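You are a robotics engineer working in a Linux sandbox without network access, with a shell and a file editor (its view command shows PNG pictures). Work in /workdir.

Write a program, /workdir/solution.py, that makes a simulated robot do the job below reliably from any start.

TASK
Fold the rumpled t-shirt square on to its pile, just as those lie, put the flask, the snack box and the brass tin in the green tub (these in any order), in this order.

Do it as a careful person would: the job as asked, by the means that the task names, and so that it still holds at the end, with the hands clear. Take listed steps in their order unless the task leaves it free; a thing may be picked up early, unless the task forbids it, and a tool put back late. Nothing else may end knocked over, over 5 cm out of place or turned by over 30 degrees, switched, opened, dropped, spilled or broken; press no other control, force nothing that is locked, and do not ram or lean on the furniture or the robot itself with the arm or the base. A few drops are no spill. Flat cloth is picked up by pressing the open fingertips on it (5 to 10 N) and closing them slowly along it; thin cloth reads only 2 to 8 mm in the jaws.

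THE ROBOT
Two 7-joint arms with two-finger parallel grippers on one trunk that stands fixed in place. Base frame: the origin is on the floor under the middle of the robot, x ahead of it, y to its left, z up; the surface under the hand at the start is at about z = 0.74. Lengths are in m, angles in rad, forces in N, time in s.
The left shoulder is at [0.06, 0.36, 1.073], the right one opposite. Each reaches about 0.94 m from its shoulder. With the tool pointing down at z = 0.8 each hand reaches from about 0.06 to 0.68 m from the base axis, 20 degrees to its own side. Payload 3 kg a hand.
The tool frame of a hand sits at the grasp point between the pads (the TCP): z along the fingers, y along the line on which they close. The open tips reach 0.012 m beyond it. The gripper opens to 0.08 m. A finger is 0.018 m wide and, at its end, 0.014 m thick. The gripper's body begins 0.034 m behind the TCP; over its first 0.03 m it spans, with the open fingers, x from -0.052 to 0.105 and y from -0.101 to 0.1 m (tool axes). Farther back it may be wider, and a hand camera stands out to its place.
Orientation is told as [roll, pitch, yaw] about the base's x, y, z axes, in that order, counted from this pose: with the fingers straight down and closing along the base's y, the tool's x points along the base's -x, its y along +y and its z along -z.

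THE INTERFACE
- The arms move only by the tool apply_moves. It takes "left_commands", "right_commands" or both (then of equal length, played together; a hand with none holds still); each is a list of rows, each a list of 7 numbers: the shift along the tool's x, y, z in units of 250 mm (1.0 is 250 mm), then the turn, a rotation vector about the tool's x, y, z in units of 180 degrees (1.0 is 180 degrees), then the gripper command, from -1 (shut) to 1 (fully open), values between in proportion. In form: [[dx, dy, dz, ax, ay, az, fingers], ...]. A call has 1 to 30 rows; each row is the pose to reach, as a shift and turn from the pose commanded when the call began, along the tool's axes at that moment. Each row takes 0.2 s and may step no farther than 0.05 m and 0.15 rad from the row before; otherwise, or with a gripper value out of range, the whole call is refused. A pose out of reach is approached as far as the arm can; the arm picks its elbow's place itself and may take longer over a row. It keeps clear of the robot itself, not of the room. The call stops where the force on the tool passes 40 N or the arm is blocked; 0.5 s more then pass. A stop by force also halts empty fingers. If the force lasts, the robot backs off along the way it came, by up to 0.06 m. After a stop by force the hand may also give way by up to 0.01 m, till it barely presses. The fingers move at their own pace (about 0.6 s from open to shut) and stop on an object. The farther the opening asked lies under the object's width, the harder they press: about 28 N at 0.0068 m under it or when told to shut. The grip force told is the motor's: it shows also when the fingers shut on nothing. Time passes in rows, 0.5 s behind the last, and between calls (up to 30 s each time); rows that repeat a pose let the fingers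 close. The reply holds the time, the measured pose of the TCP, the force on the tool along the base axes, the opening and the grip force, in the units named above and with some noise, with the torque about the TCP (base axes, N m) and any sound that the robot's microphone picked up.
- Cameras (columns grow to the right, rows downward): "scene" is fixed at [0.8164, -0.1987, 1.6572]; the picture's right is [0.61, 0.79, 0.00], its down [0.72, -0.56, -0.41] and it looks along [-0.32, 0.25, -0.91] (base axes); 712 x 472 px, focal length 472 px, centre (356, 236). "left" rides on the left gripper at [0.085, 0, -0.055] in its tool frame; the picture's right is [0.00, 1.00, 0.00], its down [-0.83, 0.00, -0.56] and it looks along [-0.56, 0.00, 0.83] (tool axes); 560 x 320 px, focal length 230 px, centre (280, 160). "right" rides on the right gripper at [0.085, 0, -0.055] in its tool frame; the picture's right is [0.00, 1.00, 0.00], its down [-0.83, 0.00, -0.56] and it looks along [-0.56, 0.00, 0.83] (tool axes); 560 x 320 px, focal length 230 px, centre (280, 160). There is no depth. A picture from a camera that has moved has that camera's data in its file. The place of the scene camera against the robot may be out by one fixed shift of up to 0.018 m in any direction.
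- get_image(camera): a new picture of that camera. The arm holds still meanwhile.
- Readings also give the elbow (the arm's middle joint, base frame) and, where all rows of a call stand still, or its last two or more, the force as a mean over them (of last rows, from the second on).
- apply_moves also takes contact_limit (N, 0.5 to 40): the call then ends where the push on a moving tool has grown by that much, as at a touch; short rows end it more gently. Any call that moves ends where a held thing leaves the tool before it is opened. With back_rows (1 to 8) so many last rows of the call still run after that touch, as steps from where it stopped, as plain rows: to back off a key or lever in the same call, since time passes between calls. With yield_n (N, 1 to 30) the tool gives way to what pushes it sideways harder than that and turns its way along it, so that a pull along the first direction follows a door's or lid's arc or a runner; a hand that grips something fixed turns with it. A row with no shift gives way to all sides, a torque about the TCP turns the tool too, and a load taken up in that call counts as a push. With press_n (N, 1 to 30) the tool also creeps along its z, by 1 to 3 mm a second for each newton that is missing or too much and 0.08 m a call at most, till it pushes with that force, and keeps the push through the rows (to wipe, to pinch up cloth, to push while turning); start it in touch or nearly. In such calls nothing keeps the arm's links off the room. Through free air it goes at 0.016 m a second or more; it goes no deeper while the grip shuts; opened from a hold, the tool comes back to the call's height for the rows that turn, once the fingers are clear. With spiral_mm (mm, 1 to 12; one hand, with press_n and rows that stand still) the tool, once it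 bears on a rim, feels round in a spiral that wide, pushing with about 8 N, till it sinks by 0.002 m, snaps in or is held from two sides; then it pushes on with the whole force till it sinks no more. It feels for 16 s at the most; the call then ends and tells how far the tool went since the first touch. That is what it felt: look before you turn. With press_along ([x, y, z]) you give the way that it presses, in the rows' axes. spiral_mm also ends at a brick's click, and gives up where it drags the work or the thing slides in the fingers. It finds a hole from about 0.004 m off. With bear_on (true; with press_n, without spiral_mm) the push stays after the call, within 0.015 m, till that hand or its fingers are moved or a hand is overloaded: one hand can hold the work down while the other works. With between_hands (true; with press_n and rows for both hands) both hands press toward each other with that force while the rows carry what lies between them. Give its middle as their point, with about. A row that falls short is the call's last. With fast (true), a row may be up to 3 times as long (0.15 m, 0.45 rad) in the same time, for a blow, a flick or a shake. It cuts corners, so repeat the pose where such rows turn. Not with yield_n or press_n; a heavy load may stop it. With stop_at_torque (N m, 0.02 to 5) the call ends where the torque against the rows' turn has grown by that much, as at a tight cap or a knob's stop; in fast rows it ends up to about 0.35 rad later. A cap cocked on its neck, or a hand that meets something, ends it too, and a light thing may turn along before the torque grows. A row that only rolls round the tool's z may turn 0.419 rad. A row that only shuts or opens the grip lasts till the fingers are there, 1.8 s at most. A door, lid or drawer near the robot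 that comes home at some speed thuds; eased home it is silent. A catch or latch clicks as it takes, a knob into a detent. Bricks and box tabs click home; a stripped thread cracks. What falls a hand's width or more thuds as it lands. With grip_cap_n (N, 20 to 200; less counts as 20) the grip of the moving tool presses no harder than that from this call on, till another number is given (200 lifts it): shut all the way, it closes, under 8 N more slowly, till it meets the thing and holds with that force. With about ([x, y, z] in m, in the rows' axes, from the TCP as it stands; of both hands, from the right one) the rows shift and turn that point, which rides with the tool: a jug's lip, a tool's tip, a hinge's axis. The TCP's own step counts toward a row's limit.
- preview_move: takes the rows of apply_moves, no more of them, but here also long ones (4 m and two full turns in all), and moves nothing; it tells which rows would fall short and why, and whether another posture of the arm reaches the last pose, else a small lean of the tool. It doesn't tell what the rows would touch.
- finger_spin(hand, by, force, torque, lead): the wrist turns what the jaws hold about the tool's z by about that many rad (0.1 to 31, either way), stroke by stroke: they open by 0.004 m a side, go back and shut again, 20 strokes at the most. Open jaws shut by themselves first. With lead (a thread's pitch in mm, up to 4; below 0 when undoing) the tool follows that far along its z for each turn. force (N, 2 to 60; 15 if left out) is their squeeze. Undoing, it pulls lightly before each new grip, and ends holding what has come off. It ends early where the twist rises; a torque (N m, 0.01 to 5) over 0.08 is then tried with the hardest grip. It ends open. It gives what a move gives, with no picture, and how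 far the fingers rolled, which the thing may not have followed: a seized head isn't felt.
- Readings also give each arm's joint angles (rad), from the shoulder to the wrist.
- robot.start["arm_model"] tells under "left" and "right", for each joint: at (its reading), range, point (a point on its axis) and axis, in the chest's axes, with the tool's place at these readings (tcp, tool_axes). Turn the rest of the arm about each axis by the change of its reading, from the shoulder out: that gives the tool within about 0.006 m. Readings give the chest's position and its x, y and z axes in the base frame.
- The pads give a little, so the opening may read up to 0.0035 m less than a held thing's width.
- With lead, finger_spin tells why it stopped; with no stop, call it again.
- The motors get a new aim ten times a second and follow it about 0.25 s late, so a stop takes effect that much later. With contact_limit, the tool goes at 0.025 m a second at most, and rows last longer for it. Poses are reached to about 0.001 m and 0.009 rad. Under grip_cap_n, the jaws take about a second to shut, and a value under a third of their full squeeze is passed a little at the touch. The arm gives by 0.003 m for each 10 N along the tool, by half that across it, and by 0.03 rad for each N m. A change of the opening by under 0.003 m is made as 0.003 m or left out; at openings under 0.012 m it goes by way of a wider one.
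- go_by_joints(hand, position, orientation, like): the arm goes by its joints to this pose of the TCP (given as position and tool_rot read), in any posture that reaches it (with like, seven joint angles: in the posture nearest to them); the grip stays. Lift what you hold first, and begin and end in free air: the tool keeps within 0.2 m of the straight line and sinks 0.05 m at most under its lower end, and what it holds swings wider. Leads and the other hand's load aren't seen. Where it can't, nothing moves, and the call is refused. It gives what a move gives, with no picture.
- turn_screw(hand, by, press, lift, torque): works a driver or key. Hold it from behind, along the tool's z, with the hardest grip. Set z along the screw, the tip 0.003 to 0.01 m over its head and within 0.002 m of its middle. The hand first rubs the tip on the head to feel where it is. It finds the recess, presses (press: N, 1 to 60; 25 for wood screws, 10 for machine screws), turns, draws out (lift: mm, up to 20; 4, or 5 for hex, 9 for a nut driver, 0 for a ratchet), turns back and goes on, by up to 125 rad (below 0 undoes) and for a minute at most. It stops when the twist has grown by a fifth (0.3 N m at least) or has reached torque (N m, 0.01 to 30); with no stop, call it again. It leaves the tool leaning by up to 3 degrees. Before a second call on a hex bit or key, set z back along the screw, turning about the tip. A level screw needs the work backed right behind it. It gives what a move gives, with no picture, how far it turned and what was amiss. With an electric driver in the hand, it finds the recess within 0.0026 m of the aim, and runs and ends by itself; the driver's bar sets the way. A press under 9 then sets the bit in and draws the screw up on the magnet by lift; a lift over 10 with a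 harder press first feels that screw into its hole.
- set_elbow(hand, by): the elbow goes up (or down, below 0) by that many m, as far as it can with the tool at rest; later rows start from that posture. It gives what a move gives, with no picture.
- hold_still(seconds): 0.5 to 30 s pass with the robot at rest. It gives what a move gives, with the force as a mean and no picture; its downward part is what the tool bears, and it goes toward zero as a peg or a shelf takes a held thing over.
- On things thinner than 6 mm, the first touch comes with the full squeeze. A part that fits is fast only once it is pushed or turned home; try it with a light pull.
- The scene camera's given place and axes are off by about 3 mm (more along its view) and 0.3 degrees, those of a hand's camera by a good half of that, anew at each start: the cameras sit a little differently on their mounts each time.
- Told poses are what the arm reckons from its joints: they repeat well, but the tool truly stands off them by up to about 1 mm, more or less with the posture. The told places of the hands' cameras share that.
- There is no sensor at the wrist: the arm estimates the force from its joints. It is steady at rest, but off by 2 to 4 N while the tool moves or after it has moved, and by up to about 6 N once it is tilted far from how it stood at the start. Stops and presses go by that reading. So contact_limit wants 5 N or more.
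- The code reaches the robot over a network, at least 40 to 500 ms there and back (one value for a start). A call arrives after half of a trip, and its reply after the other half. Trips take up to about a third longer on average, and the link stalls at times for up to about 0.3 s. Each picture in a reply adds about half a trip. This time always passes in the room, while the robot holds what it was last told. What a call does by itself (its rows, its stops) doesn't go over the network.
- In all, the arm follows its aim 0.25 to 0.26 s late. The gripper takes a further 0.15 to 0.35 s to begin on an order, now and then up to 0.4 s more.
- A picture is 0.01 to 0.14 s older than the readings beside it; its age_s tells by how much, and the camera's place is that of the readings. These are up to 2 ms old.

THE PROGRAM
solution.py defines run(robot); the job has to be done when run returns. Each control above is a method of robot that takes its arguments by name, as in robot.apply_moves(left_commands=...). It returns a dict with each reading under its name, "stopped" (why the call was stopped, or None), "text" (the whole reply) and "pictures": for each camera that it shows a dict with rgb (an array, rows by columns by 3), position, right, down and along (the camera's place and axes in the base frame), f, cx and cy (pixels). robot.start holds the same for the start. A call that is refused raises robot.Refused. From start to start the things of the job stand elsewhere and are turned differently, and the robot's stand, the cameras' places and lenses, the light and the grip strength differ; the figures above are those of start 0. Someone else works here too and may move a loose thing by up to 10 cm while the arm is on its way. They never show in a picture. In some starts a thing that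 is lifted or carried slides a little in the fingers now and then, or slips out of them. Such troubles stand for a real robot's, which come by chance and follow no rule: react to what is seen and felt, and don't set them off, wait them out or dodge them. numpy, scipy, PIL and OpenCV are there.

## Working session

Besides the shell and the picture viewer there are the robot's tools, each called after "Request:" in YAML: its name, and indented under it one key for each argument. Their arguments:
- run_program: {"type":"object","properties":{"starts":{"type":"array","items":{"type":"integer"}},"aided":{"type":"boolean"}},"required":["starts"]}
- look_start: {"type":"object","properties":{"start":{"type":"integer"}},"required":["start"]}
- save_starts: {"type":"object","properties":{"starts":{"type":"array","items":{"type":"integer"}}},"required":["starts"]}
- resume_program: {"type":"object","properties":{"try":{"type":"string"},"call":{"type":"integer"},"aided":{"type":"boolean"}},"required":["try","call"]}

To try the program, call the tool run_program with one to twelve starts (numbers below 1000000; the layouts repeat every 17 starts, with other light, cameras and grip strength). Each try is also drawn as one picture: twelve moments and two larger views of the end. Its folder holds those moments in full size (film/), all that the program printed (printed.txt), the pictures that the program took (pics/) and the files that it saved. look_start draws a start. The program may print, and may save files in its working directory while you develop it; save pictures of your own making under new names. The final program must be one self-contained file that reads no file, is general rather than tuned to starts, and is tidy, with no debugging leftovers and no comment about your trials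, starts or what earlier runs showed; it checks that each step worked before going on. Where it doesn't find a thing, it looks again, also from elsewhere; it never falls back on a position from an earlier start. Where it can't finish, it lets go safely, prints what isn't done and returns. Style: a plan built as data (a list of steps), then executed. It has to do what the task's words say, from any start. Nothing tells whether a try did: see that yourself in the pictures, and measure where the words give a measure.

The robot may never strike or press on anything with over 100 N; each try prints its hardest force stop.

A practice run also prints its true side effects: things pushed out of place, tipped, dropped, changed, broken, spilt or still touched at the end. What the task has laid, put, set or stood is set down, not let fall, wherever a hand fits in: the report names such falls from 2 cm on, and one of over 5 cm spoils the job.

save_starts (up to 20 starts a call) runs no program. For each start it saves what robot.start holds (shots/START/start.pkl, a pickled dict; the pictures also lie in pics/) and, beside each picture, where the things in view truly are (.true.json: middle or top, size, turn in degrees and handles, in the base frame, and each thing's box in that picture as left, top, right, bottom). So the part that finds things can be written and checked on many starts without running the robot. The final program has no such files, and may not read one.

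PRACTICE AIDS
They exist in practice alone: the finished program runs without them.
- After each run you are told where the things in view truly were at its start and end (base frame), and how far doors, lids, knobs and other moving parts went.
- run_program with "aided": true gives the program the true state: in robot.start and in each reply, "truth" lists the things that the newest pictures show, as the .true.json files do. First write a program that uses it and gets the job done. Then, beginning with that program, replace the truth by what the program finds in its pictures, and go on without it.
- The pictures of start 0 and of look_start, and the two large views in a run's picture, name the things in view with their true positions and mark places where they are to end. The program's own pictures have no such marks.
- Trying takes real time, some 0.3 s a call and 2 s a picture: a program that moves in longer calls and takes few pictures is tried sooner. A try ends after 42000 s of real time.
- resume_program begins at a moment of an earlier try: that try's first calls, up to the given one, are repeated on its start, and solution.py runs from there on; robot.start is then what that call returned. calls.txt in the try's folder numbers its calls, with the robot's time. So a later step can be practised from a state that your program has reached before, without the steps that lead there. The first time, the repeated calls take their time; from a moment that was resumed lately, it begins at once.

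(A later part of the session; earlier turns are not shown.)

```bash
cd /workdir; cat src/3_shirt.py; cat dev/e_full.py dev/hook.py; cat dev/both.sh
```

```text
# ---------------------------------------------------------------------------------------------
# Seeing the shirt. Its pattern is given as (across, down) from the middle of the neck's edge.
# ---------------------------------------------------------------------------------------------

def both_halves(half):
    return np.vstack([half, np.array(half)[::-1] * [-1, 1]])


HALF_WIDTH, LENGTH = 0.156, 0.41
CREASE = 0.203
SIDE_FOLD = 0.093
FLAT = both_halves([[0, 0], [0.048, -0.01], [HALF_WIDTH, 0.04], [HALF_WIDTH, LENGTH]])
DOUBLED = both_halves([[0, 0], [0.048, -0.01], [0.1, 0.012], [HALF_WIDTH, 0.012],
                       [HALF_WIDTH, CREASE]])
ROOM_FOR_SLEEVES = both_halves([[0.13, 0.02], [0.27, 0.05], [0.22, 0.19]])
FRONT_SEAM = np.c_[0.058 * np.sin(np.linspace(-1.25, 1.25, 31)),
                   0.076 * np.cos(np.linspace(-1.25, 1.25, 31)) ** 0.9 - 0.022]
SEAM_CONTRAST = 0.025


class Lie(namedtuple("Lie", "neck heading")):
    """Where the pattern lies. The heading points from the neck to the hem."""

    def place(self, points):
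        return self.neck + spun(points, self.heading - QUARTER)


def brightness(picture):
    rgb = picture["rgb"].astype(np.float32)
    return np.log(cv2.GaussianBlur(rgb[..., 0] + rgb[..., 1], (0, 0), 0.6) + 1)


def apart(rated, distance):
    """Of entries (cost, point, direction), the points and directions not near a cheaper one."""
    kept = []
    for _, point, direction in sorted(rated, key=lambda entry: entry[0]):
        if all(length(point - other) > distance for other, _ in kept):
            kept.append((point, direction))
    return kept


class Sight:
    """What the cameras show of the shirt on the table."""

    def __init__(self, pictures, low, high, leave_out):
        plan = Map(pictures, low, high, 0.004)
        points = plan.points[self.largest(plan, leave_out)]
        if len(points):
            low = np.maximum(low, points.min(axis=0) - 0.1)
            high = np.minimum(high, points.max(axis=0) + 0.1)
        self.plan = Map(pictures, low, high, 0.002)
        self.cloth = self.largest(self.plan, leave_out)
        self.points = self.plan.points[self.cloth]
        self.area = len(self.points) * self.plan.cell ** 2
        cut_off = (ndimage.binary_dilation(self.cloth) & ~self.plan.seen).any()
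        self.whole = self.area > 0.012 and not cut_off

    @staticmethod
    def largest(plan, leave_out):
        cloth = plan.coloured("yellow")
        for polygon in leave_out:
            cloth &= ~plan.filled(polygon)
        cloth = np.pad(ndimage.binary_opening(cloth), 1, mode="edge")
        labels, count = ndimage.label(ndimage.binary_closing(cloth)[1:-1, 1:-1])
        if not count:
            return labels > 0
        return ndimage.binary_fill_holes(labels == np.argmax(np.bincount(labels[labels > 0])))

    def outline(self):
        cloth = self.cloth.astype(np.uint8)
        found = cv2.findContours(cloth, cv2.RETR_EXTERNAL, cv2.CHAIN_APPROX_NONE)[0]
        return self.plan.low + self.plan.cell * max(found, key=len)[:, 0, ::-1]

    def extent(self):
        """The least rectangle round the cloth."""
        centre, sides, degrees = cv2.minAreaRect(self.outline().astype(np.float32))
        return Box(np.array(centre), np.radians(degrees), sides)

    def match(self, lie, body):
        """How well the cloth agrees with the body of the pattern, however the sleeves lie."""
        wanted = self.plan.filled(lie.place(body))
        stray = self.cloth & ~wanted & ~self.plan.filled(lie.place(ROOM_FOR_SLEEVES))
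        area = cv2.contourArea(body.astype(np.float32))
        cells = max(np.count_nonzero(wanted), 0.95 * area / self.plan.cell ** 2)
        return np.count_nonzero(wanted & self.cloth) / (cells + np.count_nonzero(stray))

    def fit(self, body):
        """The lie in which the body matches the cloth best, and that match."""
        def lie_of(values):
            return Lie(values[:2] - body[:, 1].max() / 2 * unit(values[2]), values[2])

        def rated(values):
            return self.match(lie_of(values), body), values

        steps = np.vstack([np.diag([1, 1, 5]), -np.diag([1, 1, 5])])
        middle = self.points.mean(axis=0)
        fits = [rated(np.r_[middle, heading]) for heading in np.arange(16) * np.pi / 8]
        for keep, size in ((8, 0.016), (6, 0.008), (4, 0.004), (2, 0.002), (1, 0.001)):
            fits = sorted(fits, key=lambda entry: -entry[0])[:keep]
            for k, _ in itertools.product(range(keep), range(5)):
                trials = [rated(fits[k][1] + size * step) for step in steps]
                fits[k] = max([fits[k]] + trials, key=lambda entry: entry[0])
        return lie_of(fits[0][1]), fits[0][0]

    def foothold(self, target, closing, across=0.016, strict=0.0):
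        """The point nearest to the target at which both fingertips stand on the cloth.

        Shifts along the line on which the fingers close count `strict` times more.
        """
        corners = Box(np.zeros(2), closing, (0.044, across)).rim() / self.plan.cell
        kernel = np.zeros((41, 41), np.uint8)
        cv2.fillPoly(kernel, [np.int32(np.round(corners[:, ::-1] + 20))], 1)
        room = self.plan.points[cv2.erode(self.cloth.astype(np.uint8), kernel, borderValue=0) > 0]
        if not len(room):
            raise Trouble("no cloth to pinch")
        shifts = room - target
        return room[np.argmin(length(shifts) + strict * np.abs(shifts @ unit(closing)))]

    def corner_at(self, point, radius):
        """The angle that the cloth fills round a point of its outline, and the way it points."""
        around = self.points[length(self.points - point) < radius]
        angle = 2 * len(around) * (self.plan.cell / radius) ** 2
        return angle, bearing(point - around.mean(axis=0))

    def tips(self, bluntest=np.pi):
        """Corners that stick out of the outline, the sharpest first, with their directions."""
        hull = cv2.convexHull(self.outline().astype(np.float32))[:, 0].astype(float)
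        corners = [(point, *self.corner_at(point, 0.07)) for point in hull]
        return apart([(angle, point, direction) for point, angle, direction in corners
                      if angle < bluntest], 0.05)

    def seamed_outline(self):
        """The outline, the way into the cloth along it, and how clearly a seam runs beside it."""
        outline = ndimage.gaussian_filter1d(self.outline(), 3, axis=0, mode="wrap")
        inward = spun(np.roll(outline, -4, axis=0) - np.roll(outline, 4, axis=0), QUARTER)
        inward /= np.maximum(length(inward), 1e-9)[:, None]
        inward *= np.sign(self.plan.sample(self.cloth, outline + 0.008 * inward).mean() - 0.5)
        shade = self.plan.layer(brightness)
        shades = np.array([self.plan.sample(shade, outline + depth * inward)
                           for depth in np.arange(2, 24) / 1000])
        shades = ndimage.uniform_filter1d(shades, 13, axis=1, mode="wrap")
        return outline, inward, (np.minimum(shades[:-8], shades[8:]) - shades[4:-4]).max(axis=0)

    def cuffs(self):
        """Middles and directions of edges that stick out and have a seam, the likeliest first."""
        outline, inward, seam = self.seamed_outline()
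        inward = ndimage.uniform_filter1d(inward, 15, axis=0, mode="wrap")
        seam = np.clip(seam, 0, 4 * SEAM_CONTRAST) * length(inward) ** 6
        seam = ndimage.gaussian_filter1d(seam, 7, mode="wrap")
        peaks = seam == ndimage.maximum_filter1d(seam, 21, mode="wrap")
        peaks &= seam > SEAM_CONTRAST / 2
        hem, centre = self.hem(), self.points.mean(axis=0)
        if hem is not None:
            edge = Box(hem.mean(axis=0), bearing(hem[0] - hem[1]), (2 * HALF_WIDTH, 0))
            peaks &= edge.gap(outline) > 0.05
        return apart([(-seam[k] * length(outline[k] - centre) ** 2, outline[k], bearing(-inward[k]))
                      for k in np.flatnonzero(peaks)
                      if 1.1 < self.corner_at(outline[k], 0.09)[0] < 2.6], 0.07)

    def hem(self):
        """The corners at the ends of the long straight edge that has a seam, or None."""
        outline, _, seam = self.seamed_outline()
        seam = seam > SEAM_CONTRAST
        best, corners = 0.45, None
        ends = [np.argmin(length(outline - tip)) for tip, _ in self.tips(2.5)]
        for first, last in itertools.permutations(ends, 2):
            stretch = np.arange(first, last + len(outline) * (last < first)) % len(outline)
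            chord = outline[last] - outline[first]
            aside = (outline[stretch] - outline[first]) @ unit(bearing(chord) + QUARTER)
            misfit = abs(length(chord) - 1.96 * HALF_WIDTH) + np.abs(aside).max(initial=0)
            score = seam[stretch].sum() / max(1, len(stretch)) - 5 * misfit
            if score > best:
                best, corners = score, outline[[first, last]]
        return corners


def find_collar(picture, lie, z, search=0.027):
    """Look for the deep seam of the collar's front: its contrast, and the neck's place by it."""
    shade = np.where(colour_mask(picture, "yellow"), brightness(picture), np.nan)
    normals = spun(np.gradient(FRONT_SEAM, axis=0), QUARTER)
    normals *= 0.004 / length(normals)[:, None]
    offsets = np.arange(-search, search + 1e-6, 0.0015)
    necks = lie.neck + np.array(list(itertools.product(offsets, offsets)))
    best = (0.0, lie.neck)
    for turn, stretch in itertools.product(np.linspace(-0.3, 0.3, 5), (0.8, 0.87, 0.94, 1.0)):
        lines = np.stack([FRONT_SEAM, FRONT_SEAM + normals, FRONT_SEAM - normals]) * [stretch, 1]
        u, v = in_picture(picture, Lie(necks[:, None, None], lie.heading + turn).place(lines), z)
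        values = ndimage.map_coordinates(shade, [v, u], order=1, cval=np.nan)
        contrast = np.nan_to_num(np.minimum(values[:, 1], values[:, 2]) - values[:, 0], nan=-0.03)
        score = np.clip(contrast, -0.03, 0.08).mean(axis=1)
        if score.max() > best[0]:
            best = (score.max(), necks[score.argmax()])
    return best


def pleats(picture, lie, z, half_width):
    """How dark the shadows of pleats are on the chest, below the collar."""
    chest = lie.place(both_halves([[half_width, 0.08], [half_width, CREASE - 0.01]]))
    plan = Map([picture], chest.min(axis=0) - 0.03, chest.max(axis=0) + 0.03, 0.002, z)
    cloth, shade = plan.coloured("yellow"), plan.layer(brightness)
    wide, narrow = (ndimage.gaussian_filter(shade * cloth, size)
                    / (ndimage.gaussian_filter(1.0 * cloth, size) + 1e-6) for size in (7, 1.5))
    shadows = (wide - narrow)[plan.filled(chest) & ndimage.binary_erosion(cloth, iterations=4)]
    return np.percentile(shadows, 99) if len(shadows) else np.inf


def hanging_sleeve(pictures, top):
    """The sharpest of the lowest tips of cloth that hangs from a point, from three outlines.

    Also tells on which side another tip hangs close by: 1 for left, -1 for right, else 0.
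    """
    masks = [ndimage.binary_opening(colour_mask(picture, "yellow")) for picture in pictures]
    grid = 0.003 * (np.stack(np.indices((101, 101)), axis=-1) - 50)
    xy = top[:2] + spun(grid, bearing(pictures[1]["along"]))
    underside = np.full(xy.shape[:2], top[2])
    for z in top[2] - np.arange(0.2, 0.56, 0.002):
        inside = np.ones(underside.shape, bool)
        for picture, mask in zip(pictures, masks):
            u, v = in_picture(picture, xy[inside], z)
            inside[inside] = ndimage.map_coordinates(mask, [v, u], order=0)
        underside[inside] = z
    profile = underside.min(axis=0)
    tips = np.flatnonzero((profile == ndimage.minimum_filter1d(profile, 7))
                          & (profile < min(profile.min() + 0.04, top[2])))
    if not len(tips):
        return None, 0
    rises = [np.minimum(profile[max(0, k - 10):k + 11] - profile[k], 0.04).mean() for k in tips]
    k = tips[np.argmax(rises)]
    tip = (underside < profile[k] + 0.005) & (np.abs(np.arange(len(profile)) - k) < 4)
    aside = grid[0, :, 1] - grid[tip][:, 1].mean()
    crowded = np.abs(aside[profile < profile[k] + 0.03]).max() < 0.045
    side = np.sign(aside[profile < profile[k] + 0.019].mean())
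    return np.r_[xy[tip].mean(axis=0), profile[k]], crowded * side
LIMIT=140*60
def _wrap(cls,name,fmt):
    f=getattr(cls,name)
    def g(*a,**k):
        r=f(*a,**k); LOG('  #',name,fmt(r,a)); return r
    setattr(cls,name,g)
_wrap(Sight,'fit',lambda r,a:('FLAT' if a[1] is FLAT else 'DBL',r[0].neck.round(3).tolist(),round(wrap(r[0].heading),2),round(r[1],3),'area %.3f'%a[0].area))
_wrap(Sight,'hem',lambda r,a:None if r is None else r.round(3).tolist())
for _n in('spread_by_hem','spread_by_sleeves','double'): _wrap(Shirt,_n,lambda r,a:r)
_wrap(Cloth,'pinch',lambda r,a:r); _wrap(Cloth,'catch',lambda r,a:r); _wrap(Cloth,'lay',lambda r,a:r)
_wrap(Bench,'see',lambda r,a:(a[1],r.centre.round(3).tolist(),round(r.heading,2)))
_fc=find_collar
def find_collar(*a,**k):
    r=_fc(*a,**k); LOG('  # collar %.3f'%r[0],np.round(r[1],3).tolist()); return r
_lt=hanging_sleeve
def hanging_sleeve(*a):
    r=_lt(*a); LOG('  # lowest',None if r[0] is None else r[0].round(3).tolist(),r[1]); return r
_look=Shirt.look
def _l(s):
    if _time.time()-s.rig.robot.t0>LIMIT and s.bench.things['pile'].centre[1]<-.3: raise Trouble('time limit')
    _look(s); tlog(s.rig.robot,'look down=%s'%(face_down(s.rig.robot) if s.rig.robot.truth else '?'))
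Shirt.look=_l
_pinch=Cloth.pinch
def _p(s,choice,pinch):
    if 0:
        try:
            W={h:np.vstack(l[1:]) for h,l in choice.legs.items()}
            r=s.rig.robot.r.preview_move(**{h+'_commands':s.rig.commands(h,w[-30:]) for h,w in W.items()}); s.rig.robot.calls+=1
            LOG('  # preview',' '.join(l for l in r['text'].split('\n') if not l.startswith(('left_','right_','chest','time:')))[:400])
        except s.rig.robot.Refused as e: LOG('  # preview refused',e)
    return _pinch(s,choice,pinch)
Cloth.pinch=_p
_wrap(Sight,'cuffs',lambda r,a:[q.round(3).tolist() for q,_ in r])
_mp=make_plan
def make_plan(bench,shirt):
    def w(action):
        name=getattr(action,'__name__',None) or action.args[0]
        def f():
            LOG('## STEP',name)
            if name=='take_off_pile' and _time.time()-bench.rig.robot.t0>LIMIT-45*60: LOG('## no time for retry'); raise Trouble('time limit')
            try: action()
            except Trouble as e: LOG('## TROUBLE',e); raise
            except bench.rig.robot.Refused: raise
            except Exception:
                import traceback; LOG('## CRASH',traceback.format_exc()); raise Trouble('crash')
            finally:
                if name in('check_fold','put_pile_back'): LOG('## T',bench.rig.robot.truth.get('yellow t-shirt'),bench.things.get('pile'))
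        return f
    return [s._replace(actions=[w(a) for a in s.actions],remedy=[w(a) for a in s.remedy]) for s in _mp(bench,shirt)]
_run=run
def run(robot): _run(Proxy(robot))


# ======================= development only =======================
import pickle as _pickle, time as _time, os as _os
def LOG(*a):
    with open('log.txt','a') as f: print(*a,file=f)
class Proxy:
    def __init__(s,robot):
        s.r=robot; s.start=robot.start; s.Refused=robot.Refused; s.n=0; s.calls=0; s.t0=_time.time(); s.truth={t['name']:t for t in robot.start.get('truth') or []}
    def __getattr__(s,name):
        def call(**kw):
            import sys
            fr=sys._getframe(1); names=[]
            while fr and len(names)<4:
                n=fr.f_code.co_name
                if n not in('move','play','picture','run','<dictcomp>','<listcomp>','<module>'): names.append(n)
                fr=fr.f_back
            s.calls+=1
            try: r=getattr(s.r,name)(**kw)
            except s.Refused as e: LOG(s.calls,'REFUSED',name,names,e); s.calls-=1; raise
            for t in r.get('truth') or []: s.truth[t['name']]=t
            if name=='get_image':
                s.n+=1; c=kw['camera']; _pickle.dump((r['pictures'][c],list(s.truth.values())),open(f'p{s.n:03d}.pkl','wb')); LOG(s.calls,f'PIC p{s.n:03d}',c,'<'.join(names[:3])); return r
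            ex=[l[:90] for l in r['text'].split('\n') if not l.startswith(('left_','right_','chest','time:','stops so far')) and 'joints allow' not in l and l.strip()]
            hs=[h for h in HANDS if h+'_commands' in kw or kw.get('hand')==h]
            LOG(s.calls,f"t={r['time']:.1f}/{_time.time()-s.t0:.0f}",'<'.join(names[:2]),'J' if name=='go_by_joints' else len(kw.get('left_commands') or kw.get('right_commands') or []),*[f"|{h[0]} {' '.join('%.3f'%v for v in r[h+'_position'])} F{' '.join('%.0f'%v for v in r[h+'_wrist_force'][:2])} {r[h+'_wrist_force'][2]:.1f} w{r[h+'_width']*1000:.1f} g{r[h+'_finger_force']:.0f}" for h in hs],*(['!!',ex] if ex or r['stopped'] else []))
            _pickle.dump({k:v for k,v in r.items() if k not in('pictures','text')},open('readings.pk','ab'))
            return r
        return call
def variant():
    for k in range(100):
        try: _os.close(_os.open(f'/tmp/var/{k}',_os.O_CREAT|_os.O_EXCL)); LOG('VARIANT',k); open(f'VARIANT_{k}','w'); return k
        except FileExistsError: pass
_begin=Rig.begin
def _logged_begin(self,choice):
    LOG('  choice %.1f'%choice.cost,{h:np.round(l[0][0][3:6],2).tolist() for h,l in choice.legs.items()}); _begin(self,choice)
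Rig.begin=_logged_begin
def face_down(robot):
    t=robot.truth['yellow t-shirt']; c=np.array(t['own_corners'])[:,:2]; d=(c[0]+c[1]-c[2]-c[3]); v=c[3]-c.mean(0); return d[0]*v[1]-d[1]*v[0]>0
def tlog(robot,tag):
    t=robot.truth.get('yellow t-shirt'); LOG('##',tag,t and ' '.join('(%.3f %.3f %.3f)'%tuple(q) for q in t['own_corners']+[t['neck']]),t and t['top_z'])
#!/bin/bash
cd /workdir; cat src/[0-9]*.py > dev/sol.py; cd dev; export OMP_NUM_THREADS=1 OPENBLAS_NUM_THREADS=1
(timeout 570 python3 -u $1 0 1 2 3 4 5 6 7 8 > /tmp/a.txt 2>&1 & timeout 570 python3 -u $1 9 10 11 12 13 14 15 16 > /tmp/b.txt 2>&1; wait); cat /tmp/a.txt /tmp/b.txt | cut -c1-${2:-330}
```

```bash
cd /workdir; sed -n 1,459p src/1_arms.py
```

```text
"""Fold a rumpled t-shirt on to its pile, then put a flask, a snack box and a tin in a tub."""
import itertools
from collections import namedtuple
from functools import partial

import cv2
import numpy as np
from scipy import ndimage
from scipy.spatial.transform import Rotation

TABLE = 0.74
HANDS = ("left", "right")
SIDE = {"left": 1, "right": -1}
QUARTER = np.pi / 2
WIDE_OPEN = 0.08


class Trouble(Exception):
    """A step did not work out."""


def unit(angle):
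    return np.array([np.cos(angle), np.sin(angle)])


def bearing(vector):
    return np.arctan2(vector[1], vector[0])


def wrap(angle, period=2 * np.pi):
    return (angle + period / 2) % period - period / 2


def length(vectors):
    return np.linalg.norm(vectors, axis=-1)


def spun(vectors, angle):
    return np.asarray(vectors) @ np.array([unit(angle), unit(angle + QUARTER)])


class Box(namedtuple("Box", "centre heading sides")):
    """A rectangle on the table. Its first side runs along the heading."""

    def gap(self, xy):
        """Distance of points from the rectangle, below zero inside it."""
        over = np.abs(spun(xy - self.centre, -self.heading)) - np.asarray(self.sides) / 2
        return length(np.maximum(over, 0)) + np.minimum(over.max(axis=-1), 0)

    def rim(self, margin=0.0):
        """The corners and the middles of the sides, in order."""
        ring = np.array([[1, 1], [0, 1], [-1, 1], [-1, 0], [-1, -1], [0, -1], [1, -1], [1, 0]])
        return self.centre + spun(ring * (np.asarray(self.sides) / 2 + margin), self.heading)


# ---------------------------------------------------------------------------------------------
# Poses and kinematics. A "way" is [x, y, z, yaw, tilt x, tilt y, opening]: the tool points down,
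# is turned by yaw and is then tipped so that the fingers point along the tilt vector.
# ---------------------------------------------------------------------------------------------

FINGERS_DOWN = np.diag([-1.0, 1.0, -1.0])
CAMERA_ON_TOOL = np.array([0.085, 0.0, -0.055])
HAND_CORNERS = np.array([[x, y, -0.034] for x in (-0.035, 0.035) for y in (-0.101, 0.101)]
                        + [[-0.052, 0, -0.034], [0.105, 0.02, -0.034], [0.105, -0.02, -0.034]])
HAND_BALLS = np.array([[0, y, -0.074, 0.04] for y in (-0.068, -0.034, 0, 0.034, 0.068)]
                      + [[0, y, -0.003, 0.015] for y in (-0.042, 0.042)]
                      + [[0.085, 0, -0.055, 0.028], [0, 0, -0.125, 0.05], [0, 0, -0.18, 0.052],
                         [0, 0, -0.24, 0.052], [0.06, 0, -0.13, 0.03]])
# share of the way from the elbow to the wrist, offset along the wrist's axis, radius
ARM_BALLS = np.array([[0, 0, 0.07], [0.25, 0, 0.06], [0.45, 0.02, 0.055], [0.65, 0.07, 0.035],
                      [0.82, 0.08, 0.04], [1, 0.075, 0.055], [1, 0, 0.05]])
BALL_RADII = np.r_[HAND_BALLS[:, 3], ARM_BALLS[:, 2], 0.075]


def way(xy, z, yaw=0.0, tilt=(0.0, 0.0), opening=WIDE_OPEN):
    return np.array([xy[0], xy[1], z, yaw, tilt[0], tilt[1], opening], float)


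def axes_of(ways):
    """The tool's axes, as the columns of a matrix, for each way."""
    flat = np.reshape(ways, (-1, 7))
    zero = np.zeros(len(flat))
    tilt = Rotation.from_rotvec(np.c_[flat[:, 5], -flat[:, 4], zero])
    yaw = Rotation.from_rotvec(np.c_[zero, zero, flat[:, 3]])
    return ((tilt * yaw).as_matrix() @ FINGERS_DOWN).reshape(np.shape(ways)[:-1] + (3, 3))


def way_of(position, axes, like):
    """The way of a measured pose, with the opening of `like` and the yaw nearest to its yaw."""
    fingers = axes[:, 2]
    tilt = fingers[:2] * np.arccos(np.clip(-fingers[2], -1, 1)) / max(length(fingers[:2]), 1e-9)
    level = Rotation.from_rotvec([-tilt[1], tilt[0], 0]).as_matrix() @ axes
    yaw = like[3] + wrap(bearing(-level[:2, 0]) - like[3])
    return way(position, position[2], yaw, tilt, like[6])


def tips_at(xy, height, yaw, tilt, opening):
    """Ways that have the fingertips over xy, their lowest corner that high over the table."""
    poses = np.zeros(np.shape(height) + (7,))
    poses[..., :2], poses[..., 2], poses[..., 3], poses[..., 4:6] = xy, TABLE + height, yaw, tilt
    poses[..., 6] = opening
    axes = axes_of(poses)
    poses[..., :3] -= 0.012 * axes[..., 2]
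    poses[..., 2] += np.abs(axes[..., 2, :2]) @ [0.009, opening / 2 + 0.014]
    return poses


def subdivided(paths, step, turn):
    """Paths of equally many ways, filled in alike so that no step is too long. First ways go."""
    filled = {hand: [] for hand in paths}
    for k in range(1, next(iter(paths.values())).shape[-2]):
        gaps = {hand: path[..., k, :] - path[..., k - 1, :] for hand, path in paths.items()}
        need = max(max(length(gap[..., :3]).max() / step, length(gap[..., 3:6]).max() / turn)
                   for gap in gaps.values())
        count = max(1, int(np.ceil(need - 1e-6)))
        for hand, path in paths.items():
            for i in range(count):
                point = path[..., k, :] - gaps[hand] * (count - 1 - i) / count
                point[..., 6] = path[..., k, 6]
                filled[hand].append(point)
    return {hand: np.stack(points, axis=-2) for hand, points in filled.items()}


def least_gap(first, second):
    """How near two arms come to each other, given the tracks of their balls."""
    squares = ((first ** 2).sum(axis=2)[:, :, None] + (second ** 2).sum(axis=2)[:, None]
               - 2 * first @ second.transpose(0, 2, 1))
    return (np.sqrt(np.abs(squares.min(axis=0))) - BALL_RADII - BALL_RADII[:, None]).min()


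class Arm:
    """Kinematics of one arm, for many postures at once."""

    def __init__(self, model, chest):
        self.rest = np.array(model["at"])
        self.low, self.high = np.array(model["range"]).T
        self.points = np.array(model["point"]) + chest
        self.axes = np.array(model["axis"])
        self.tcp = np.array(model["tcp"]) + chest
        self.tool = np.array(model["tool_axes"]).T
        self.shoulder = self.points[0]

    def forward(self, joints):
        """Joint points, joint axes, TCP and tool axes."""
        count = len(joints)
        spins = Rotation.from_rotvec(((joints - self.rest)[..., None] * self.axes).reshape(-1, 3))
        spins = spins.as_matrix().reshape(count, 7, 3, 3)
        turn, shift = np.tile(np.eye(3), (count, 1, 1)), np.zeros((count, 3))
        points, axes = np.empty((2, count, 7, 3))
        for k in range(7):
            points[:, k] = turn @ self.points[k] + shift
            axes[:, k] = turn @ self.axes[k]
            turn = turn @ spins[:, k]
            shift = points[:, k] - turn @ self.points[k]
        return points, axes, turn @ self.tcp + shift, turn @ self.tool

    def follow(self, joints, ways, rounds=2):
        """The postures that the least joint motion leads to, and what they miss the ways by."""
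        goal = axes_of(ways)
        for done in range(rounds + 1):
            points, axes, tcp, tool = self.forward(joints)
            twist = Rotation.from_matrix(goal @ tool.transpose(0, 2, 1)).as_rotvec()
            error = np.c_[ways[:, :3] - tcp, 0.3 * twist]
            if done == rounds:
                return joints, length(error)
            columns = np.concatenate([np.cross(axes, tcp[:, None] - points), 0.3 * axes], axis=2)
            square = columns.transpose(0, 2, 1) @ columns + 2e-5 * np.eye(6)
            change = (columns @ np.linalg.solve(square, error[..., None]))[..., 0]
            change /= np.maximum(1, np.abs(change).max(axis=1, keepdims=True) / 0.5)
            joints = np.clip(joints + change, self.low, self.high)

    def posture(self, ways, swivel):
        """Postures at the ways with the elbow up, and swung aside by `swivel`."""
        azimuth = np.arctan2(ways[:, 1] - self.shoulder[1], ways[:, 0] - self.shoulder[0])
        sense = np.sign(self.axes[0, 2])
        joints = np.tile([0.0, 0.15, 0.0, 2.05, 0.0, 0.95, 0.0], (len(ways), 1))
        joints[:, 0], joints[:, 2] = sense * azimuth - swivel, swivel
        joints[:, 6] = np.clip(sense * (azimuth - ways[:, 3]), self.low[6], self.high[6])
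        return self.follow(joints, ways, rounds=8)[0]

    def balls(self, joints):
        """Centres of the balls that stand for the arm, and the hand's lowest corners."""
        points, axes, tcp, tool = self.forward(joints)
        elbow, wrist = points[:, 3:4], points[:, 5:6]
        inward = -np.sign(self.shoulder[1]) * axes[:, 5:6]
        forearm = elbow + ARM_BALLS[:, :1] * (wrist - elbow) + ARM_BALLS[:, 1:2] * inward
        hand = tcp[:, None] + HAND_BALLS[:, :3] @ tool.transpose(0, 2, 1)
        corners = tcp[:, None] + HAND_CORNERS @ tool.transpose(0, 2, 1)
        return np.concatenate([hand, forearm, (self.shoulder + elbow) / 2], axis=1), corners

    def rehearse(self, joints, paths, obstacles, wall):
        """For each path: a cost of strain and of nearness to the room, and the balls' track.

        Strain counts little once the hand has opened for the last time.
        """
        cost, track = np.zeros(len(joints)), []
        last_held = max(np.flatnonzero(paths[0, :, 6] == 0), default=paths.shape[1])
        for k in range(paths.shape[1]):
            before = joints
            joints, miss = self.follow(joints, paths[:, k])
            balls, corners = self.balls(joints)
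            margin = np.minimum(joints - self.low, self.high - joints).min(axis=1)
            strain = (np.maximum(0, miss - 0.001) / 0.0005 + np.maximum(0, 0.25 - margin) / 0.03
                      + np.maximum(0, 0.95 - joints[:, 3]) / 0.05
                      + np.maximum(0, np.abs(joints - before).max(axis=1) - 0.45) / 0.1)
            room = np.min([corners[..., 2].min(axis=1) - TABLE,
                           (balls[:, 8:, 2] - BALL_RADII[8:]).min(axis=1) - TABLE,
                           wall - (balls[..., 0] + BALL_RADII).max(axis=1)], axis=0)
            for box, top in obstacles:
                for points, radii in ((balls, BALL_RADII), (corners, 0.0)):
                    aside = np.maximum(box.gap(points[..., :2]), 0)
                    gap = np.hypot(aside, np.maximum(points[..., 2] - top, 0)) - radii
                    room = np.minimum(room, gap.min(axis=1))
            weight = 0.15 if k > last_held + 3 else 1.0
            cost = np.maximum(cost, weight * strain + np.maximum(0, 0.008 - room) / 0.0008)
            track.append(balls)
        return cost, np.stack(track, axis=1)

    def reach_tilt(self, ways):
        """The tilt to add, away from the shoulder or toward it, that keeps the wrist in range."""
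        flat = ways.reshape(-1, 7)
        out = flat[:, :2] - self.shoulder[:2]
        span = length(out)[:, None]
        out = out / span
        extra = np.linspace(-0.6, 1.2, 91)
        lean = (flat[:, 4:6] * out).sum(axis=1)[:, None] + extra
        ahead = span - 0.207 * np.sin(lean) - 0.088 * np.cos(lean)
        above = flat[:, 2:3] - self.shoulder[2] + 0.207 * np.cos(lean) - 0.088 * np.sin(lean)
        excess = np.maximum(0, np.hypot(ahead, above) - 0.685) + np.maximum(0, 0.27 - ahead)
        best = extra[np.argmin(100 * excess + np.abs(extra), axis=1)]
        return (best[:, None] * out).reshape(ways.shape[:-1] + (2,))


# ---------------------------------------------------------------------------------------------
# The robot: moves that are rehearsed on the model first, and pictures.
# ---------------------------------------------------------------------------------------------

HOME = {"left": np.array([0.50, 0.34, 1.03]), "right": np.array([0.50, -0.34, 1.03])}
SWIVELS = (0.0, -0.7, 0.7)
SWINGS = (0.0, 0.75)
TOO_COSTLY = 10.0
VIEWING_RINGS = ((0.25, 0.95), (0.33, 0.8), (0.41, 0.69), (0.48, 0.58))

Option = namedtuple("Option", "legs cost")
# postures: a working arm's joints at its home; for an idle arm, how far it is swung out
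Choice = namedtuple("Choice", "legs postures cost")


def usable_yaws(hand, yaw, period):
    """The yaws, alike but for whole periods, that the hand's wrist can take at its home."""
    yaws = yaw + period * np.arange(-24, 25)
    return yaws[(-SIDE[hand] * yaws > -1.9) & (-SIDE[hand] * yaws < 3.65)]


class Rig:
    """Moves the hands along ways. Between jobs each hand waits at its home."""

    def __init__(self, robot):
        self.robot = robot
        self.reading = robot.start
        chest = np.array(robot.start["chest position"])
        self.arms = {hand: Arm(robot.start["arm_model"][hand], chest) for hand in HANDS}
        self.aim = {hand: way((0, 0), 0, opening=self.width(hand)) for hand in HANDS}
        self.swung = dict.fromkeys(HANDS, 0.0)
        self.obstacles = {}
        self.wall = np.inf
        for hand in HANDS:
            self.aim[hand] = self.measured(hand)

    def width(self, hand):
        return self.reading[hand + "_width"]

    def force(self, hand):
        return np.array(self.reading[hand + "_wrist_force"])

    def joints(self, hand):
        return np.array(self.reading[hand + "_joint angles"])

    def measured(self, hand):
        turn = Rotation.from_euler("xyz", self.reading[hand + "_tool_rot"])
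        position = np.array(self.reading[hand + "_position"])
        return way_of(position, turn.as_matrix() @ FINGERS_DOWN, self.aim[hand])

    def picture(self, camera):
        return self.robot.get_image(camera=camera)["pictures"][camera]

    def move(self, paths, step=0.045, **options):
        """Play the hands' ways together. Tells whether the moves ran to their end."""
        paths = {hand: np.vstack([self.aim[hand], path]) for hand, path in paths.items()}
        rows = subdivided(paths, step, 0.135)
        for first in range(0, len(next(iter(rows.values()))), 30):
            parts = {hand: ways[first:first + 30] for hand, ways in rows.items()}
            commands = {hand + "_commands": self.commands(hand, ways)
                        for hand, ways in parts.items()}
            self.reading = self.robot.apply_moves(**commands, **options)
            ended = bool(self.reading["stopped"])
            for hand, ways in parts.items():
                self.aim[hand] = ways[-1].copy()
                miss = self.measured(hand) - ways[-1]
                ended |= bool(length(miss[:3]) > 0.012 or length(miss[3:6]) > 0.1)
            if ended:
                for hand in parts:
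                    self.aim[hand] = self.measured(hand)
                return False
        return True

    def commands(self, hand, ways):
        axes = axes_of(self.aim[hand])
        shifts = (ways[:, :3] - self.aim[hand][:3]) @ axes / 0.25
        turns = Rotation.from_matrix(axes.T @ axes_of(ways)).as_rotvec() / np.pi
        return np.c_[shifts, turns, np.clip(ways[:, 6] / 0.04 - 1, -1, 1)].tolist()

    def changed(self, hand, shift=(0, 0, 0), opening=None):
        """The hand's present way, shifted or with another opening."""
        pose = self.aim[hand].copy()
        pose[:3] += shift
        pose[6] = pose[6] if opening is None else opening
        return pose

    def raised(self, hand, pose):
        """Ways that lead from a pose up and over to the hand's home."""
        up, home = pose.copy(), pose.copy()
        out = pose[..., :2] - self.arms[hand].shoulder[:2]
        up[..., :2] += out * np.maximum(0, 0.38 / length(out) - 1)[..., None]
        up[..., 2] = np.maximum(pose[..., 2], HOME[hand][2] - 0.06)
        up[..., 4:6] += self.arms[hand].reach_tilt(up)
        home[..., :3], home[..., 4:6] = HOME[hand], 0
        return np.stack([up, home], axis=-2)

    def waiting(self, hand, swing=0.0):
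        """The hand's way at its home, or swung outward from there about the shoulder."""
        shoulder, swing = self.arms[hand].shoulder[:2], swing * SIDE[hand]
        xy = shoulder + spun(HOME[hand][:2] - shoulder, swing)
        yaw = self.aim[hand][3] + swing - self.swung[hand] * SIDE[hand]
        return way(xy, HOME[hand][2], yaw, opening=self.aim[hand][6])

    def swing_out(self, hand, swing):
        if swing != self.swung[hand]:
            parts = np.linspace(self.swung[hand], swing, 4)[1:]
            self.move({hand: [self.waiting(hand, part) for part in parts]})
            self.swung[hand] = swing

    def go_home(self, hands=HANDS):
        away = [hand for hand in hands
                if not self.swung[hand] and length(self.aim[hand][:3] - HOME[hand]) > 0.01]
        if away and not self.move({hand: self.raised(hand, self.aim[hand]) for hand in away}):
            for hand in away:
                apart = self.aim[hand][:3] - self.aim[HANDS[hand == "left"]][:3]
                self.move({hand: [self.changed(hand, 0.06 * apart / length(apart))]})
            for hand in away:
                if not self.move({hand: self.raised(hand, self.aim[hand])}):
                    home = way(HOME[hand], HOME[hand][2])
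                    self.take_posture(hand, home, self.arms[hand].posture(home[None], 0)[0])

    def ranked(self, hand, options, ways, obstacles):
        """The hand's best options, each as cost, legs, first posture and the track of its balls."""
        arm = self.arms[hand]
        index, swivel = (grid.ravel() for grid in np.meshgrid(np.arange(len(options)), SWIVELS))
        joints = arm.posture(ways[index, 0], swivel)
        cost, track = arm.rehearse(joints, ways[index, 1:], obstacles, self.wall)
        cost += np.array([option.cost for option in options])[index] + 0.3 * np.abs(swivel)
        order = np.argsort(cost)[:max(1, np.count_nonzero(cost < TOO_COSTLY))]
        return [(cost[k], options[index[k]].legs, joints[k], track[k].astype(np.float32))
                for k in order]

    def choose(self, options, ignore=()):
        """Of each hand's options, the legs and first posture that strain least and keep clear."""
        obstacles = [shape for name, shape in self.obstacles.items() if name not in ignore]
        paths = {}
        for hand, listed in options.items():
            ways = np.array([np.vstack(option.legs) for option in listed])
            way_in = self.raised(hand, ways[:, 0])[:, [1, 1, 0]]
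            paths[hand] = np.concatenate([way_in, ways, self.raised(hand, ways[:, -1])], axis=1)
        ranks = {hand: self.ranked(hand, options[hand], ways, obstacles)
                 for hand, ways in subdivided(paths, 0.06, 0.3).items()}
        for hand in set(HANDS) - set(options):
            arm = self.arms[hand]
            ranks[hand] = [(0.3 * abs(swing - self.swung[hand]), None, swing,
                            arm.balls(arm.posture(self.waiting(hand, swing)[None], 0))[0])
                           for swing in SWINGS]
        least, best = np.inf, None
        for left, right in itertools.product(ranks["left"], ranks["right"]):
            if left[0] + right[0] < least:
                gap = least_gap(left[3], right[3])
                cost = left[0] + right[0] + max(0, (0.055 - gap) / 0.006, (0.04 - gap) / 0.001)
                if cost < least:
                    least, best = cost, dict(zip(HANDS, (left, right)))
        return Choice({hand: best[hand][1] for hand in options},
                      {hand: best[hand][2] for hand in HANDS}, least)

    def begin(self, choice):
        """Bring both hands home, an idle one out of the way, and start on the choice."""
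        if choice.cost > TOO_COSTLY:
            raise Trouble("no safe way for the arms")
        self.go_home()
        for hand in HANDS:
            self.swing_out(hand, 0.0 if hand in choice.legs else choice.postures[hand])
        self.enter(choice)

    def enter(self, choice):
        """Take up the chosen postures at home, and go to the first way of the first leg."""
        paths = {}
        for hand, legs in choice.legs.items():
            up, home = self.raised(hand, legs[0][0])
            self.take_posture(hand, home, choice.postures[hand])
            paths[hand] = [up, legs[0][0]]
        if not self.move(paths):
            raise Trouble("an arm was stopped on its way")

    def take_posture(self, hand, home, joints):
        """Bring the hand home in a posture. One that the robot refuses is approached in stages."""
        home = np.r_[home[:6], self.aim[hand][6]]
        if np.abs(joints - self.joints(hand))[:6].max() < 0.15:
            self.move({hand: [home]})
        elif not self.go_by_joints(hand, home, joints):
            self.move({hand: [home]})
            for share in (0.5, 1.0):
                self.go_by_joints(hand, home, share * joints + (1 - share) * self.joints(hand))
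        if length(self.measured(hand)[:3] - home[:3]) > 0.012:
            self.aim[hand] = self.measured(hand)
            raise Trouble(f"the {hand} arm was stopped on its way")

    def go_by_joints(self, hand, home, joints):
        try:
            self.reading = self.robot.go_by_joints(
                hand=hand, position=home[:3].tolist(), orientation=[0.0, 0.0, float(wrap(home[3]))],
                like=joints.tolist())
        except self.robot.Refused:
            return False
        self.aim[hand] = home.copy()
        return True

    def play(self, choice, leg, **options):
        return self.move({hand: legs[leg] for hand, legs in choice.legs.items()}, **options)

    def look_down(self, spots, height, hands=HANDS, period=np.pi):
        """Pictures of the spots from above, by the hand that gets there best."""
        choices = []
        for hand in hands:
            out = np.array(spots) - self.arms[hand].shoulder[:2]
            span = length(out)[:, None]
            options = []
            for yaw, ring in itertools.product(usable_yaws(hand, 0.0, period), VIEWING_RINGS):
                aside = out / span * (span - np.clip(span, *ring))
                tilts = aside / height - 0.43 * unit(yaw)
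                ways = np.array([way(xy, TABLE + height, yaw, tilt)
                                 for xy, tilt in zip(spots - aside, tilts)])
                ways[:, :3] -= axes_of(ways) @ CAMERA_ON_TOOL
                cost = abs(yaw - self.aim[hand][3]) / 4 + 6 * length(aside).max() / height
                options.append(Option([pose[None] for pose in ways], cost))
            choices.append(self.choose({hand: options}))
        choice = min(choices, key=lambda option: option.cost)
        hand, = choice.legs
        self.begin(choice)
        pictures = [self.picture(hand)]
        for leg in range(1, len(spots)):
            self.play(choice, leg)
            pictures.append(self.picture(hand))
        return pictures
```

```bash
cd /workdir; cat dev/pw.py dev/edges.py dev/fv2.py dev/dbl.py dev/sum.sh dev/k_push.py; ls runs
```

```text
from rp import *
for run in sys.argv[1:]:
    L=open(f'/workdir/runs/{run}/log.txt').read().split('\n'); rec={'l':[],'r':[]}; pend=None; last={}
    for i,l in enumerate(L):
        if 'enter<begin' in l and not pend: rec={'l':[],'r':[]}; last={}
        if re.search(r' (pinch<|lift<handle)',l):
            for h,z,fz,w,g in re.findall(r'\|([lr]) \S+ \S+ (\S+) F\S+ \S+ (\S+) w(\S+) g(\d+)',l):
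                if float(w)<12: rec[h].append(('%s/%sN>'%last.get(h,('',''))if 'pinch' in l else 'L')+w+'g'+g)
                else: last[h]=(z[2:],fz)
        if '# double True' in l: pend=rec
        if l.startswith('## look') and pend:
            lk=np.array([[float(v) for v in g.split()] for g in re.findall(r'\(([^)]*)\)',l)]); d=((lk[:2,:2]-lk[4,:2])*1000).round().astype(int)
            print(run[1:3]+run[9:].rjust(4),'R',' '.join(pend['r']).ljust(42),str(d[0]).ljust(10),'L',' '.join(pend['l']).ljust(42),d[1]); pend=None
"""edges.py RUN... : how far the fold's outline is beyond the pile's edges (mm), by side"""
from rp import *
for run in sys.argv[1:]:
    L=open(f'/workdir/runs/{run}/log.txt').read().split('\n'); pile=None; out=[]
    for i,l in enumerate(L):
        m=re.search(r"# see \('pile', (\[.*\]), np.float64\((.*)\)\)",l)
        if m: pile=Box(np.array(eval(m[1])),float(m[2]),KINDS['pile'].sides)
        if l.startswith('## look'): look=l
        m=re.search(r'lift<handle.*w([0-9.]+) g(\d+).*w([0-9.]+) g(\d+)',l)
        if m: w=m.groups()
        m=re.search(r'PIC p(\d+) \w+ look_down<check_fold',l)
        if m:
            P=pic(run,m[1]); T=truth(run,m[1])
            o=max([on_plane(P,o,FOLDED_TOP) for o in whole_blobs(P,'yellow')],key=len); q=spun(o-pile.centre,-pile.heading)*1000
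            seg=lambda a,b:q[(q[:,0]>a)&(q[:,0]<b),1]
            s=T['yellow t-shirt']; oc=np.array(s['own_corners']+[s['neck']]); oc=spun(oc[:,:2]-pile.centre,-pile.heading)*1000
            lk=np.array([[float(v) for v in g.split()] for g in re.findall(r'\(([^)]*)\)',look)])
            print(run[1:3]+run[9:].rjust(4),'L',[int(seg(a,a+60).max()-94) for a in(30,-30,-90)],'R',[int(-seg(a,a+60).min()-94) for a in(30,-30,-90)],'ends',int(q[:,0].max()-114),int(-q[:,0].min()-114),'w',w,'own',oc.round().astype(int).tolist(),'| before dx',((lk[:4,0]-lk[4,0])*1000).round().astype(int).tolist(),((lk[:4,1]-lk[4,1])*1000).round().astype(int).tolist())
"""fv2.py RUN... : raw crops at check_fold and at each later look at the pile"""
from rp import *
from st import montage
ims=[]
for run in sys.argv[1:]:
    L=open(f'/workdir/runs/{run}/log.txt').read().split('\n'); last=cf=None
    for l in L:
        m=re.search(r'PIC p(\d+) \w+ (\S+)',l)
        if m: last=int(m[1])
        if m and 'check_fold' in m[2]: cf=last
        if "# see ('pile'" in l: sp=last
    for n in(cf,sp):
        if n is None: continue
        P=pic(run,n); b=find_thing([P],'pile',TABLE+.018); h=wrap(b.heading,np.pi)
        g=(np.dstack(np.indices((250,210)))-[125,105])*-.0011; u,v=in_picture(P,b.centre+spun(g,h),TABLE+.06)
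        im=cv2.remap(P['rgb'][...,::-1].copy(),u.astype('f4'),v.astype('f4'),cv2.INTER_CUBIC).astype(float)
        im=np.clip(im*205/np.percentile(im[60:190,50:160,2],90),0,255).astype(np.uint8)
        cv2.putText(im,run[1:3]+'s'+run[9:]+' %.2f'%pleats(P,Lie(b.centre+.1*unit(h),h+np.pi),FOLDED_TOP,.075),(2,11),0,.4,(255,255,255)); ims.append(im)
C=6; ims+=[np.zeros_like(ims[0])]*(-len(ims)%C)
cv2.imwrite('/workdir/view/a.png',np.vstack([np.hstack(ims[k:k+C]) for k in range(0,len(ims),C)]))
"""doubled views in the frame of the fitted lie, with the true hem corners"""
from rp import *
def cases(runs):
  for run in runs:
    L=open(f'/workdir/runs/{run}/log.txt').read().split('\n'); cur=[]; flag=False; k=0
    for i,l in enumerate(L):
        if '# double True' in l: flag=True; cur=[]
        m=re.search(r'PIC p(\d+) \w+ (\S+)',l)
        if m and ('<look<' in m[2] or 'search' in m[2]): cur.append(int(m[1]))
        if l.startswith('## look'):
            if flag:
                lk=np.array([[float(v) for v in g.split()] for g in re.findall(r'\(([^)]*)\)',l)])
                m=re.search(r"DBL', (\[.*?\]), np.float64\((.*?)\)",L[i+1]); k+=1
                if m: yield run[1:3]+'s'+run[9:]+'abcd'[k-1],[pic(run,n) for n in cur[-2:]] if len(cur)>1 else [pic(run,cur[0])],Lie(np.array(eval(m[1])),float(m[2])),lk
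            flag=False; cur=[]
if __name__=='__main__':
    ims=[]
    for name,P,lie,lk in cases(sys.argv[1:]):
        m=Map(P,lie.neck+[-.25,-.06],lie.neck+[.25,.24],.002); im=np.stack([m.layer(lambda p:p['rgb'][...,k]) for k in(2,1,0)],-1)
        im=np.clip(im*205/np.percentile(im[m.coloured('yellow')][:,2],90),0,255).astype(np.uint8)[:250,:150].copy()
        for q in lk[:2]: cv2.circle(im,tuple(int(v) for v in m.cells(q[:2])[::-1]),2,(0,0,255),-1)
        im=np.ascontiguousarray(im.transpose(1,0,2)[::-1]); cv2.putText(im,name,(2,11),0,.4,(255,255,255)); ims.append(im)
    C=6; ims+=[np.zeros_like(ims[0])]*(-len(ims)%C)
    cv2.imwrite('/workdir/view/a.png',np.vstack([np.hstack(ims[k:k+C]) for k in range(0,len(ims),C)]))
#!/bin/bash
for d in /workdir/runs/$1*; do echo "=== ${d##*start} $(tail -1 $d/log.txt | cut -c1-20)"; grep -E "^## TROUBLE|^## CRASH|REFUSED|left the tool|would meet|blocked|limit at|# (spread_by|double|catch|pinch False|lay False|pleats)|take_off_pile$|no time" $d/log.txt | cut -c1-120 | sed -E 's/^[0-9]+ t=([0-9]+)[^ ]* /t\1 /; s/F-?[0-9].*!!//; s/  # //; s/spread_by_//; s/ True//; s/ +\[.stopped in row/ row/' | tr '\n' ';' ; echo; done
from kin import *
import kin,io,contextlib,rp
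for n in map(int,sys.argv[1:]):
    r=Kin(n); rig=Rig(r); bench=Bench(rig); sh=Shirt(rig,bench)
    with contextlib.redirect_stdout(io.StringIO()):
        bench.survey(); sh.find(); bench.clear_room(); bench.shirt=None; r.cloth=[]; bench.fetch_pile()
    print(n,{k:b.centre.round(2).tolist() for k,b in bench.things.items()})
    r.th['pile']=r.th['pile']._replace(heading=-.24); bench.note('pile',bench.things['pile']._replace(heading=-.24),TABLE+.001)
    _c=Rig.choose
    def ch(s,o,*a):
        c=_c(s,o,*a)
        if a and a[0]==('pile',):
            (h,l),=o.items(); print('  ',h,l[0].legs[1][0][:2].round(2),l[0].legs[3][-1][:2].round(2),['%.1f/%.2f:%.1f'%(q.legs[1][0][3],length(q.legs[1][0][4:6]),_c(s,{h:[q]},*a).cost) for q in l])
            if h=='right' and l[0].legs[1][0][1]<-.1:
                for q in l[:3]: rp.explain(s,_c(s,{h:[q]},*a),('pile',))
        return c
    Rig.choose=ch; bench.put_pile_back(); Rig.choose=_c
002_start1
003_start1
004_start0
004_start5
004_start6
005_start22
005_start39
005_start5
005_start56
005_start73
005_start90
006_start22
006_start39
006_start5
007_start22
007_start39
007_start5
007_start56
008_start56
009_start56
010_start56
011_start0
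011_start1
011_start2
011_start3
011_start4
011_start5
011_start6
011_start7
011_start8
012_start10
012_start11
012_start12
012_start13
012_start14
012_start15
012_start16
012_start9
013_start1
013_start12
013_start22
013_start3
013_start5
013_start9
014_start56
015_start56
016_start22
016_start39
016_start5
017_start0
017_start11
017_start3
017_start5
017_start7
017_start9
018_start22
018_start39
018_start5
019_start102
019_start103
019_start104
019_start106
019_start108
019_start110
019_start112
019_start114
019_start115
019_start116
019_start117
019_start118
020_start119
020_start122
020_start124
020_start126
020_start128
020_start130
021_start124
022_start126
023_start124
024_start136
024_start137
024_start138
024_start140
024_start142
024_start144
024_start145
024_start146
024_start148
024_start149
024_start151
024_start152
025_start0
025_start1
025_start16
025_start4
025_start7
025_start9
026_start154
026_start156
026_start157
026_start158
026_start159
026_start160
026_start161
026_start162
026_start163
026_start164
026_start167
026_start169
027_start153
027_start155
027_start165
027_start166
027_start168
027_start170
027_start171
027_start174
027_start175
027_start179
027_start181
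027_start191
029_start192
029_start193
029_start194
029_start195
029_start196
029_start197
029_start198
029_start199
029_start200
029_start201
029_start202
029_start203
```

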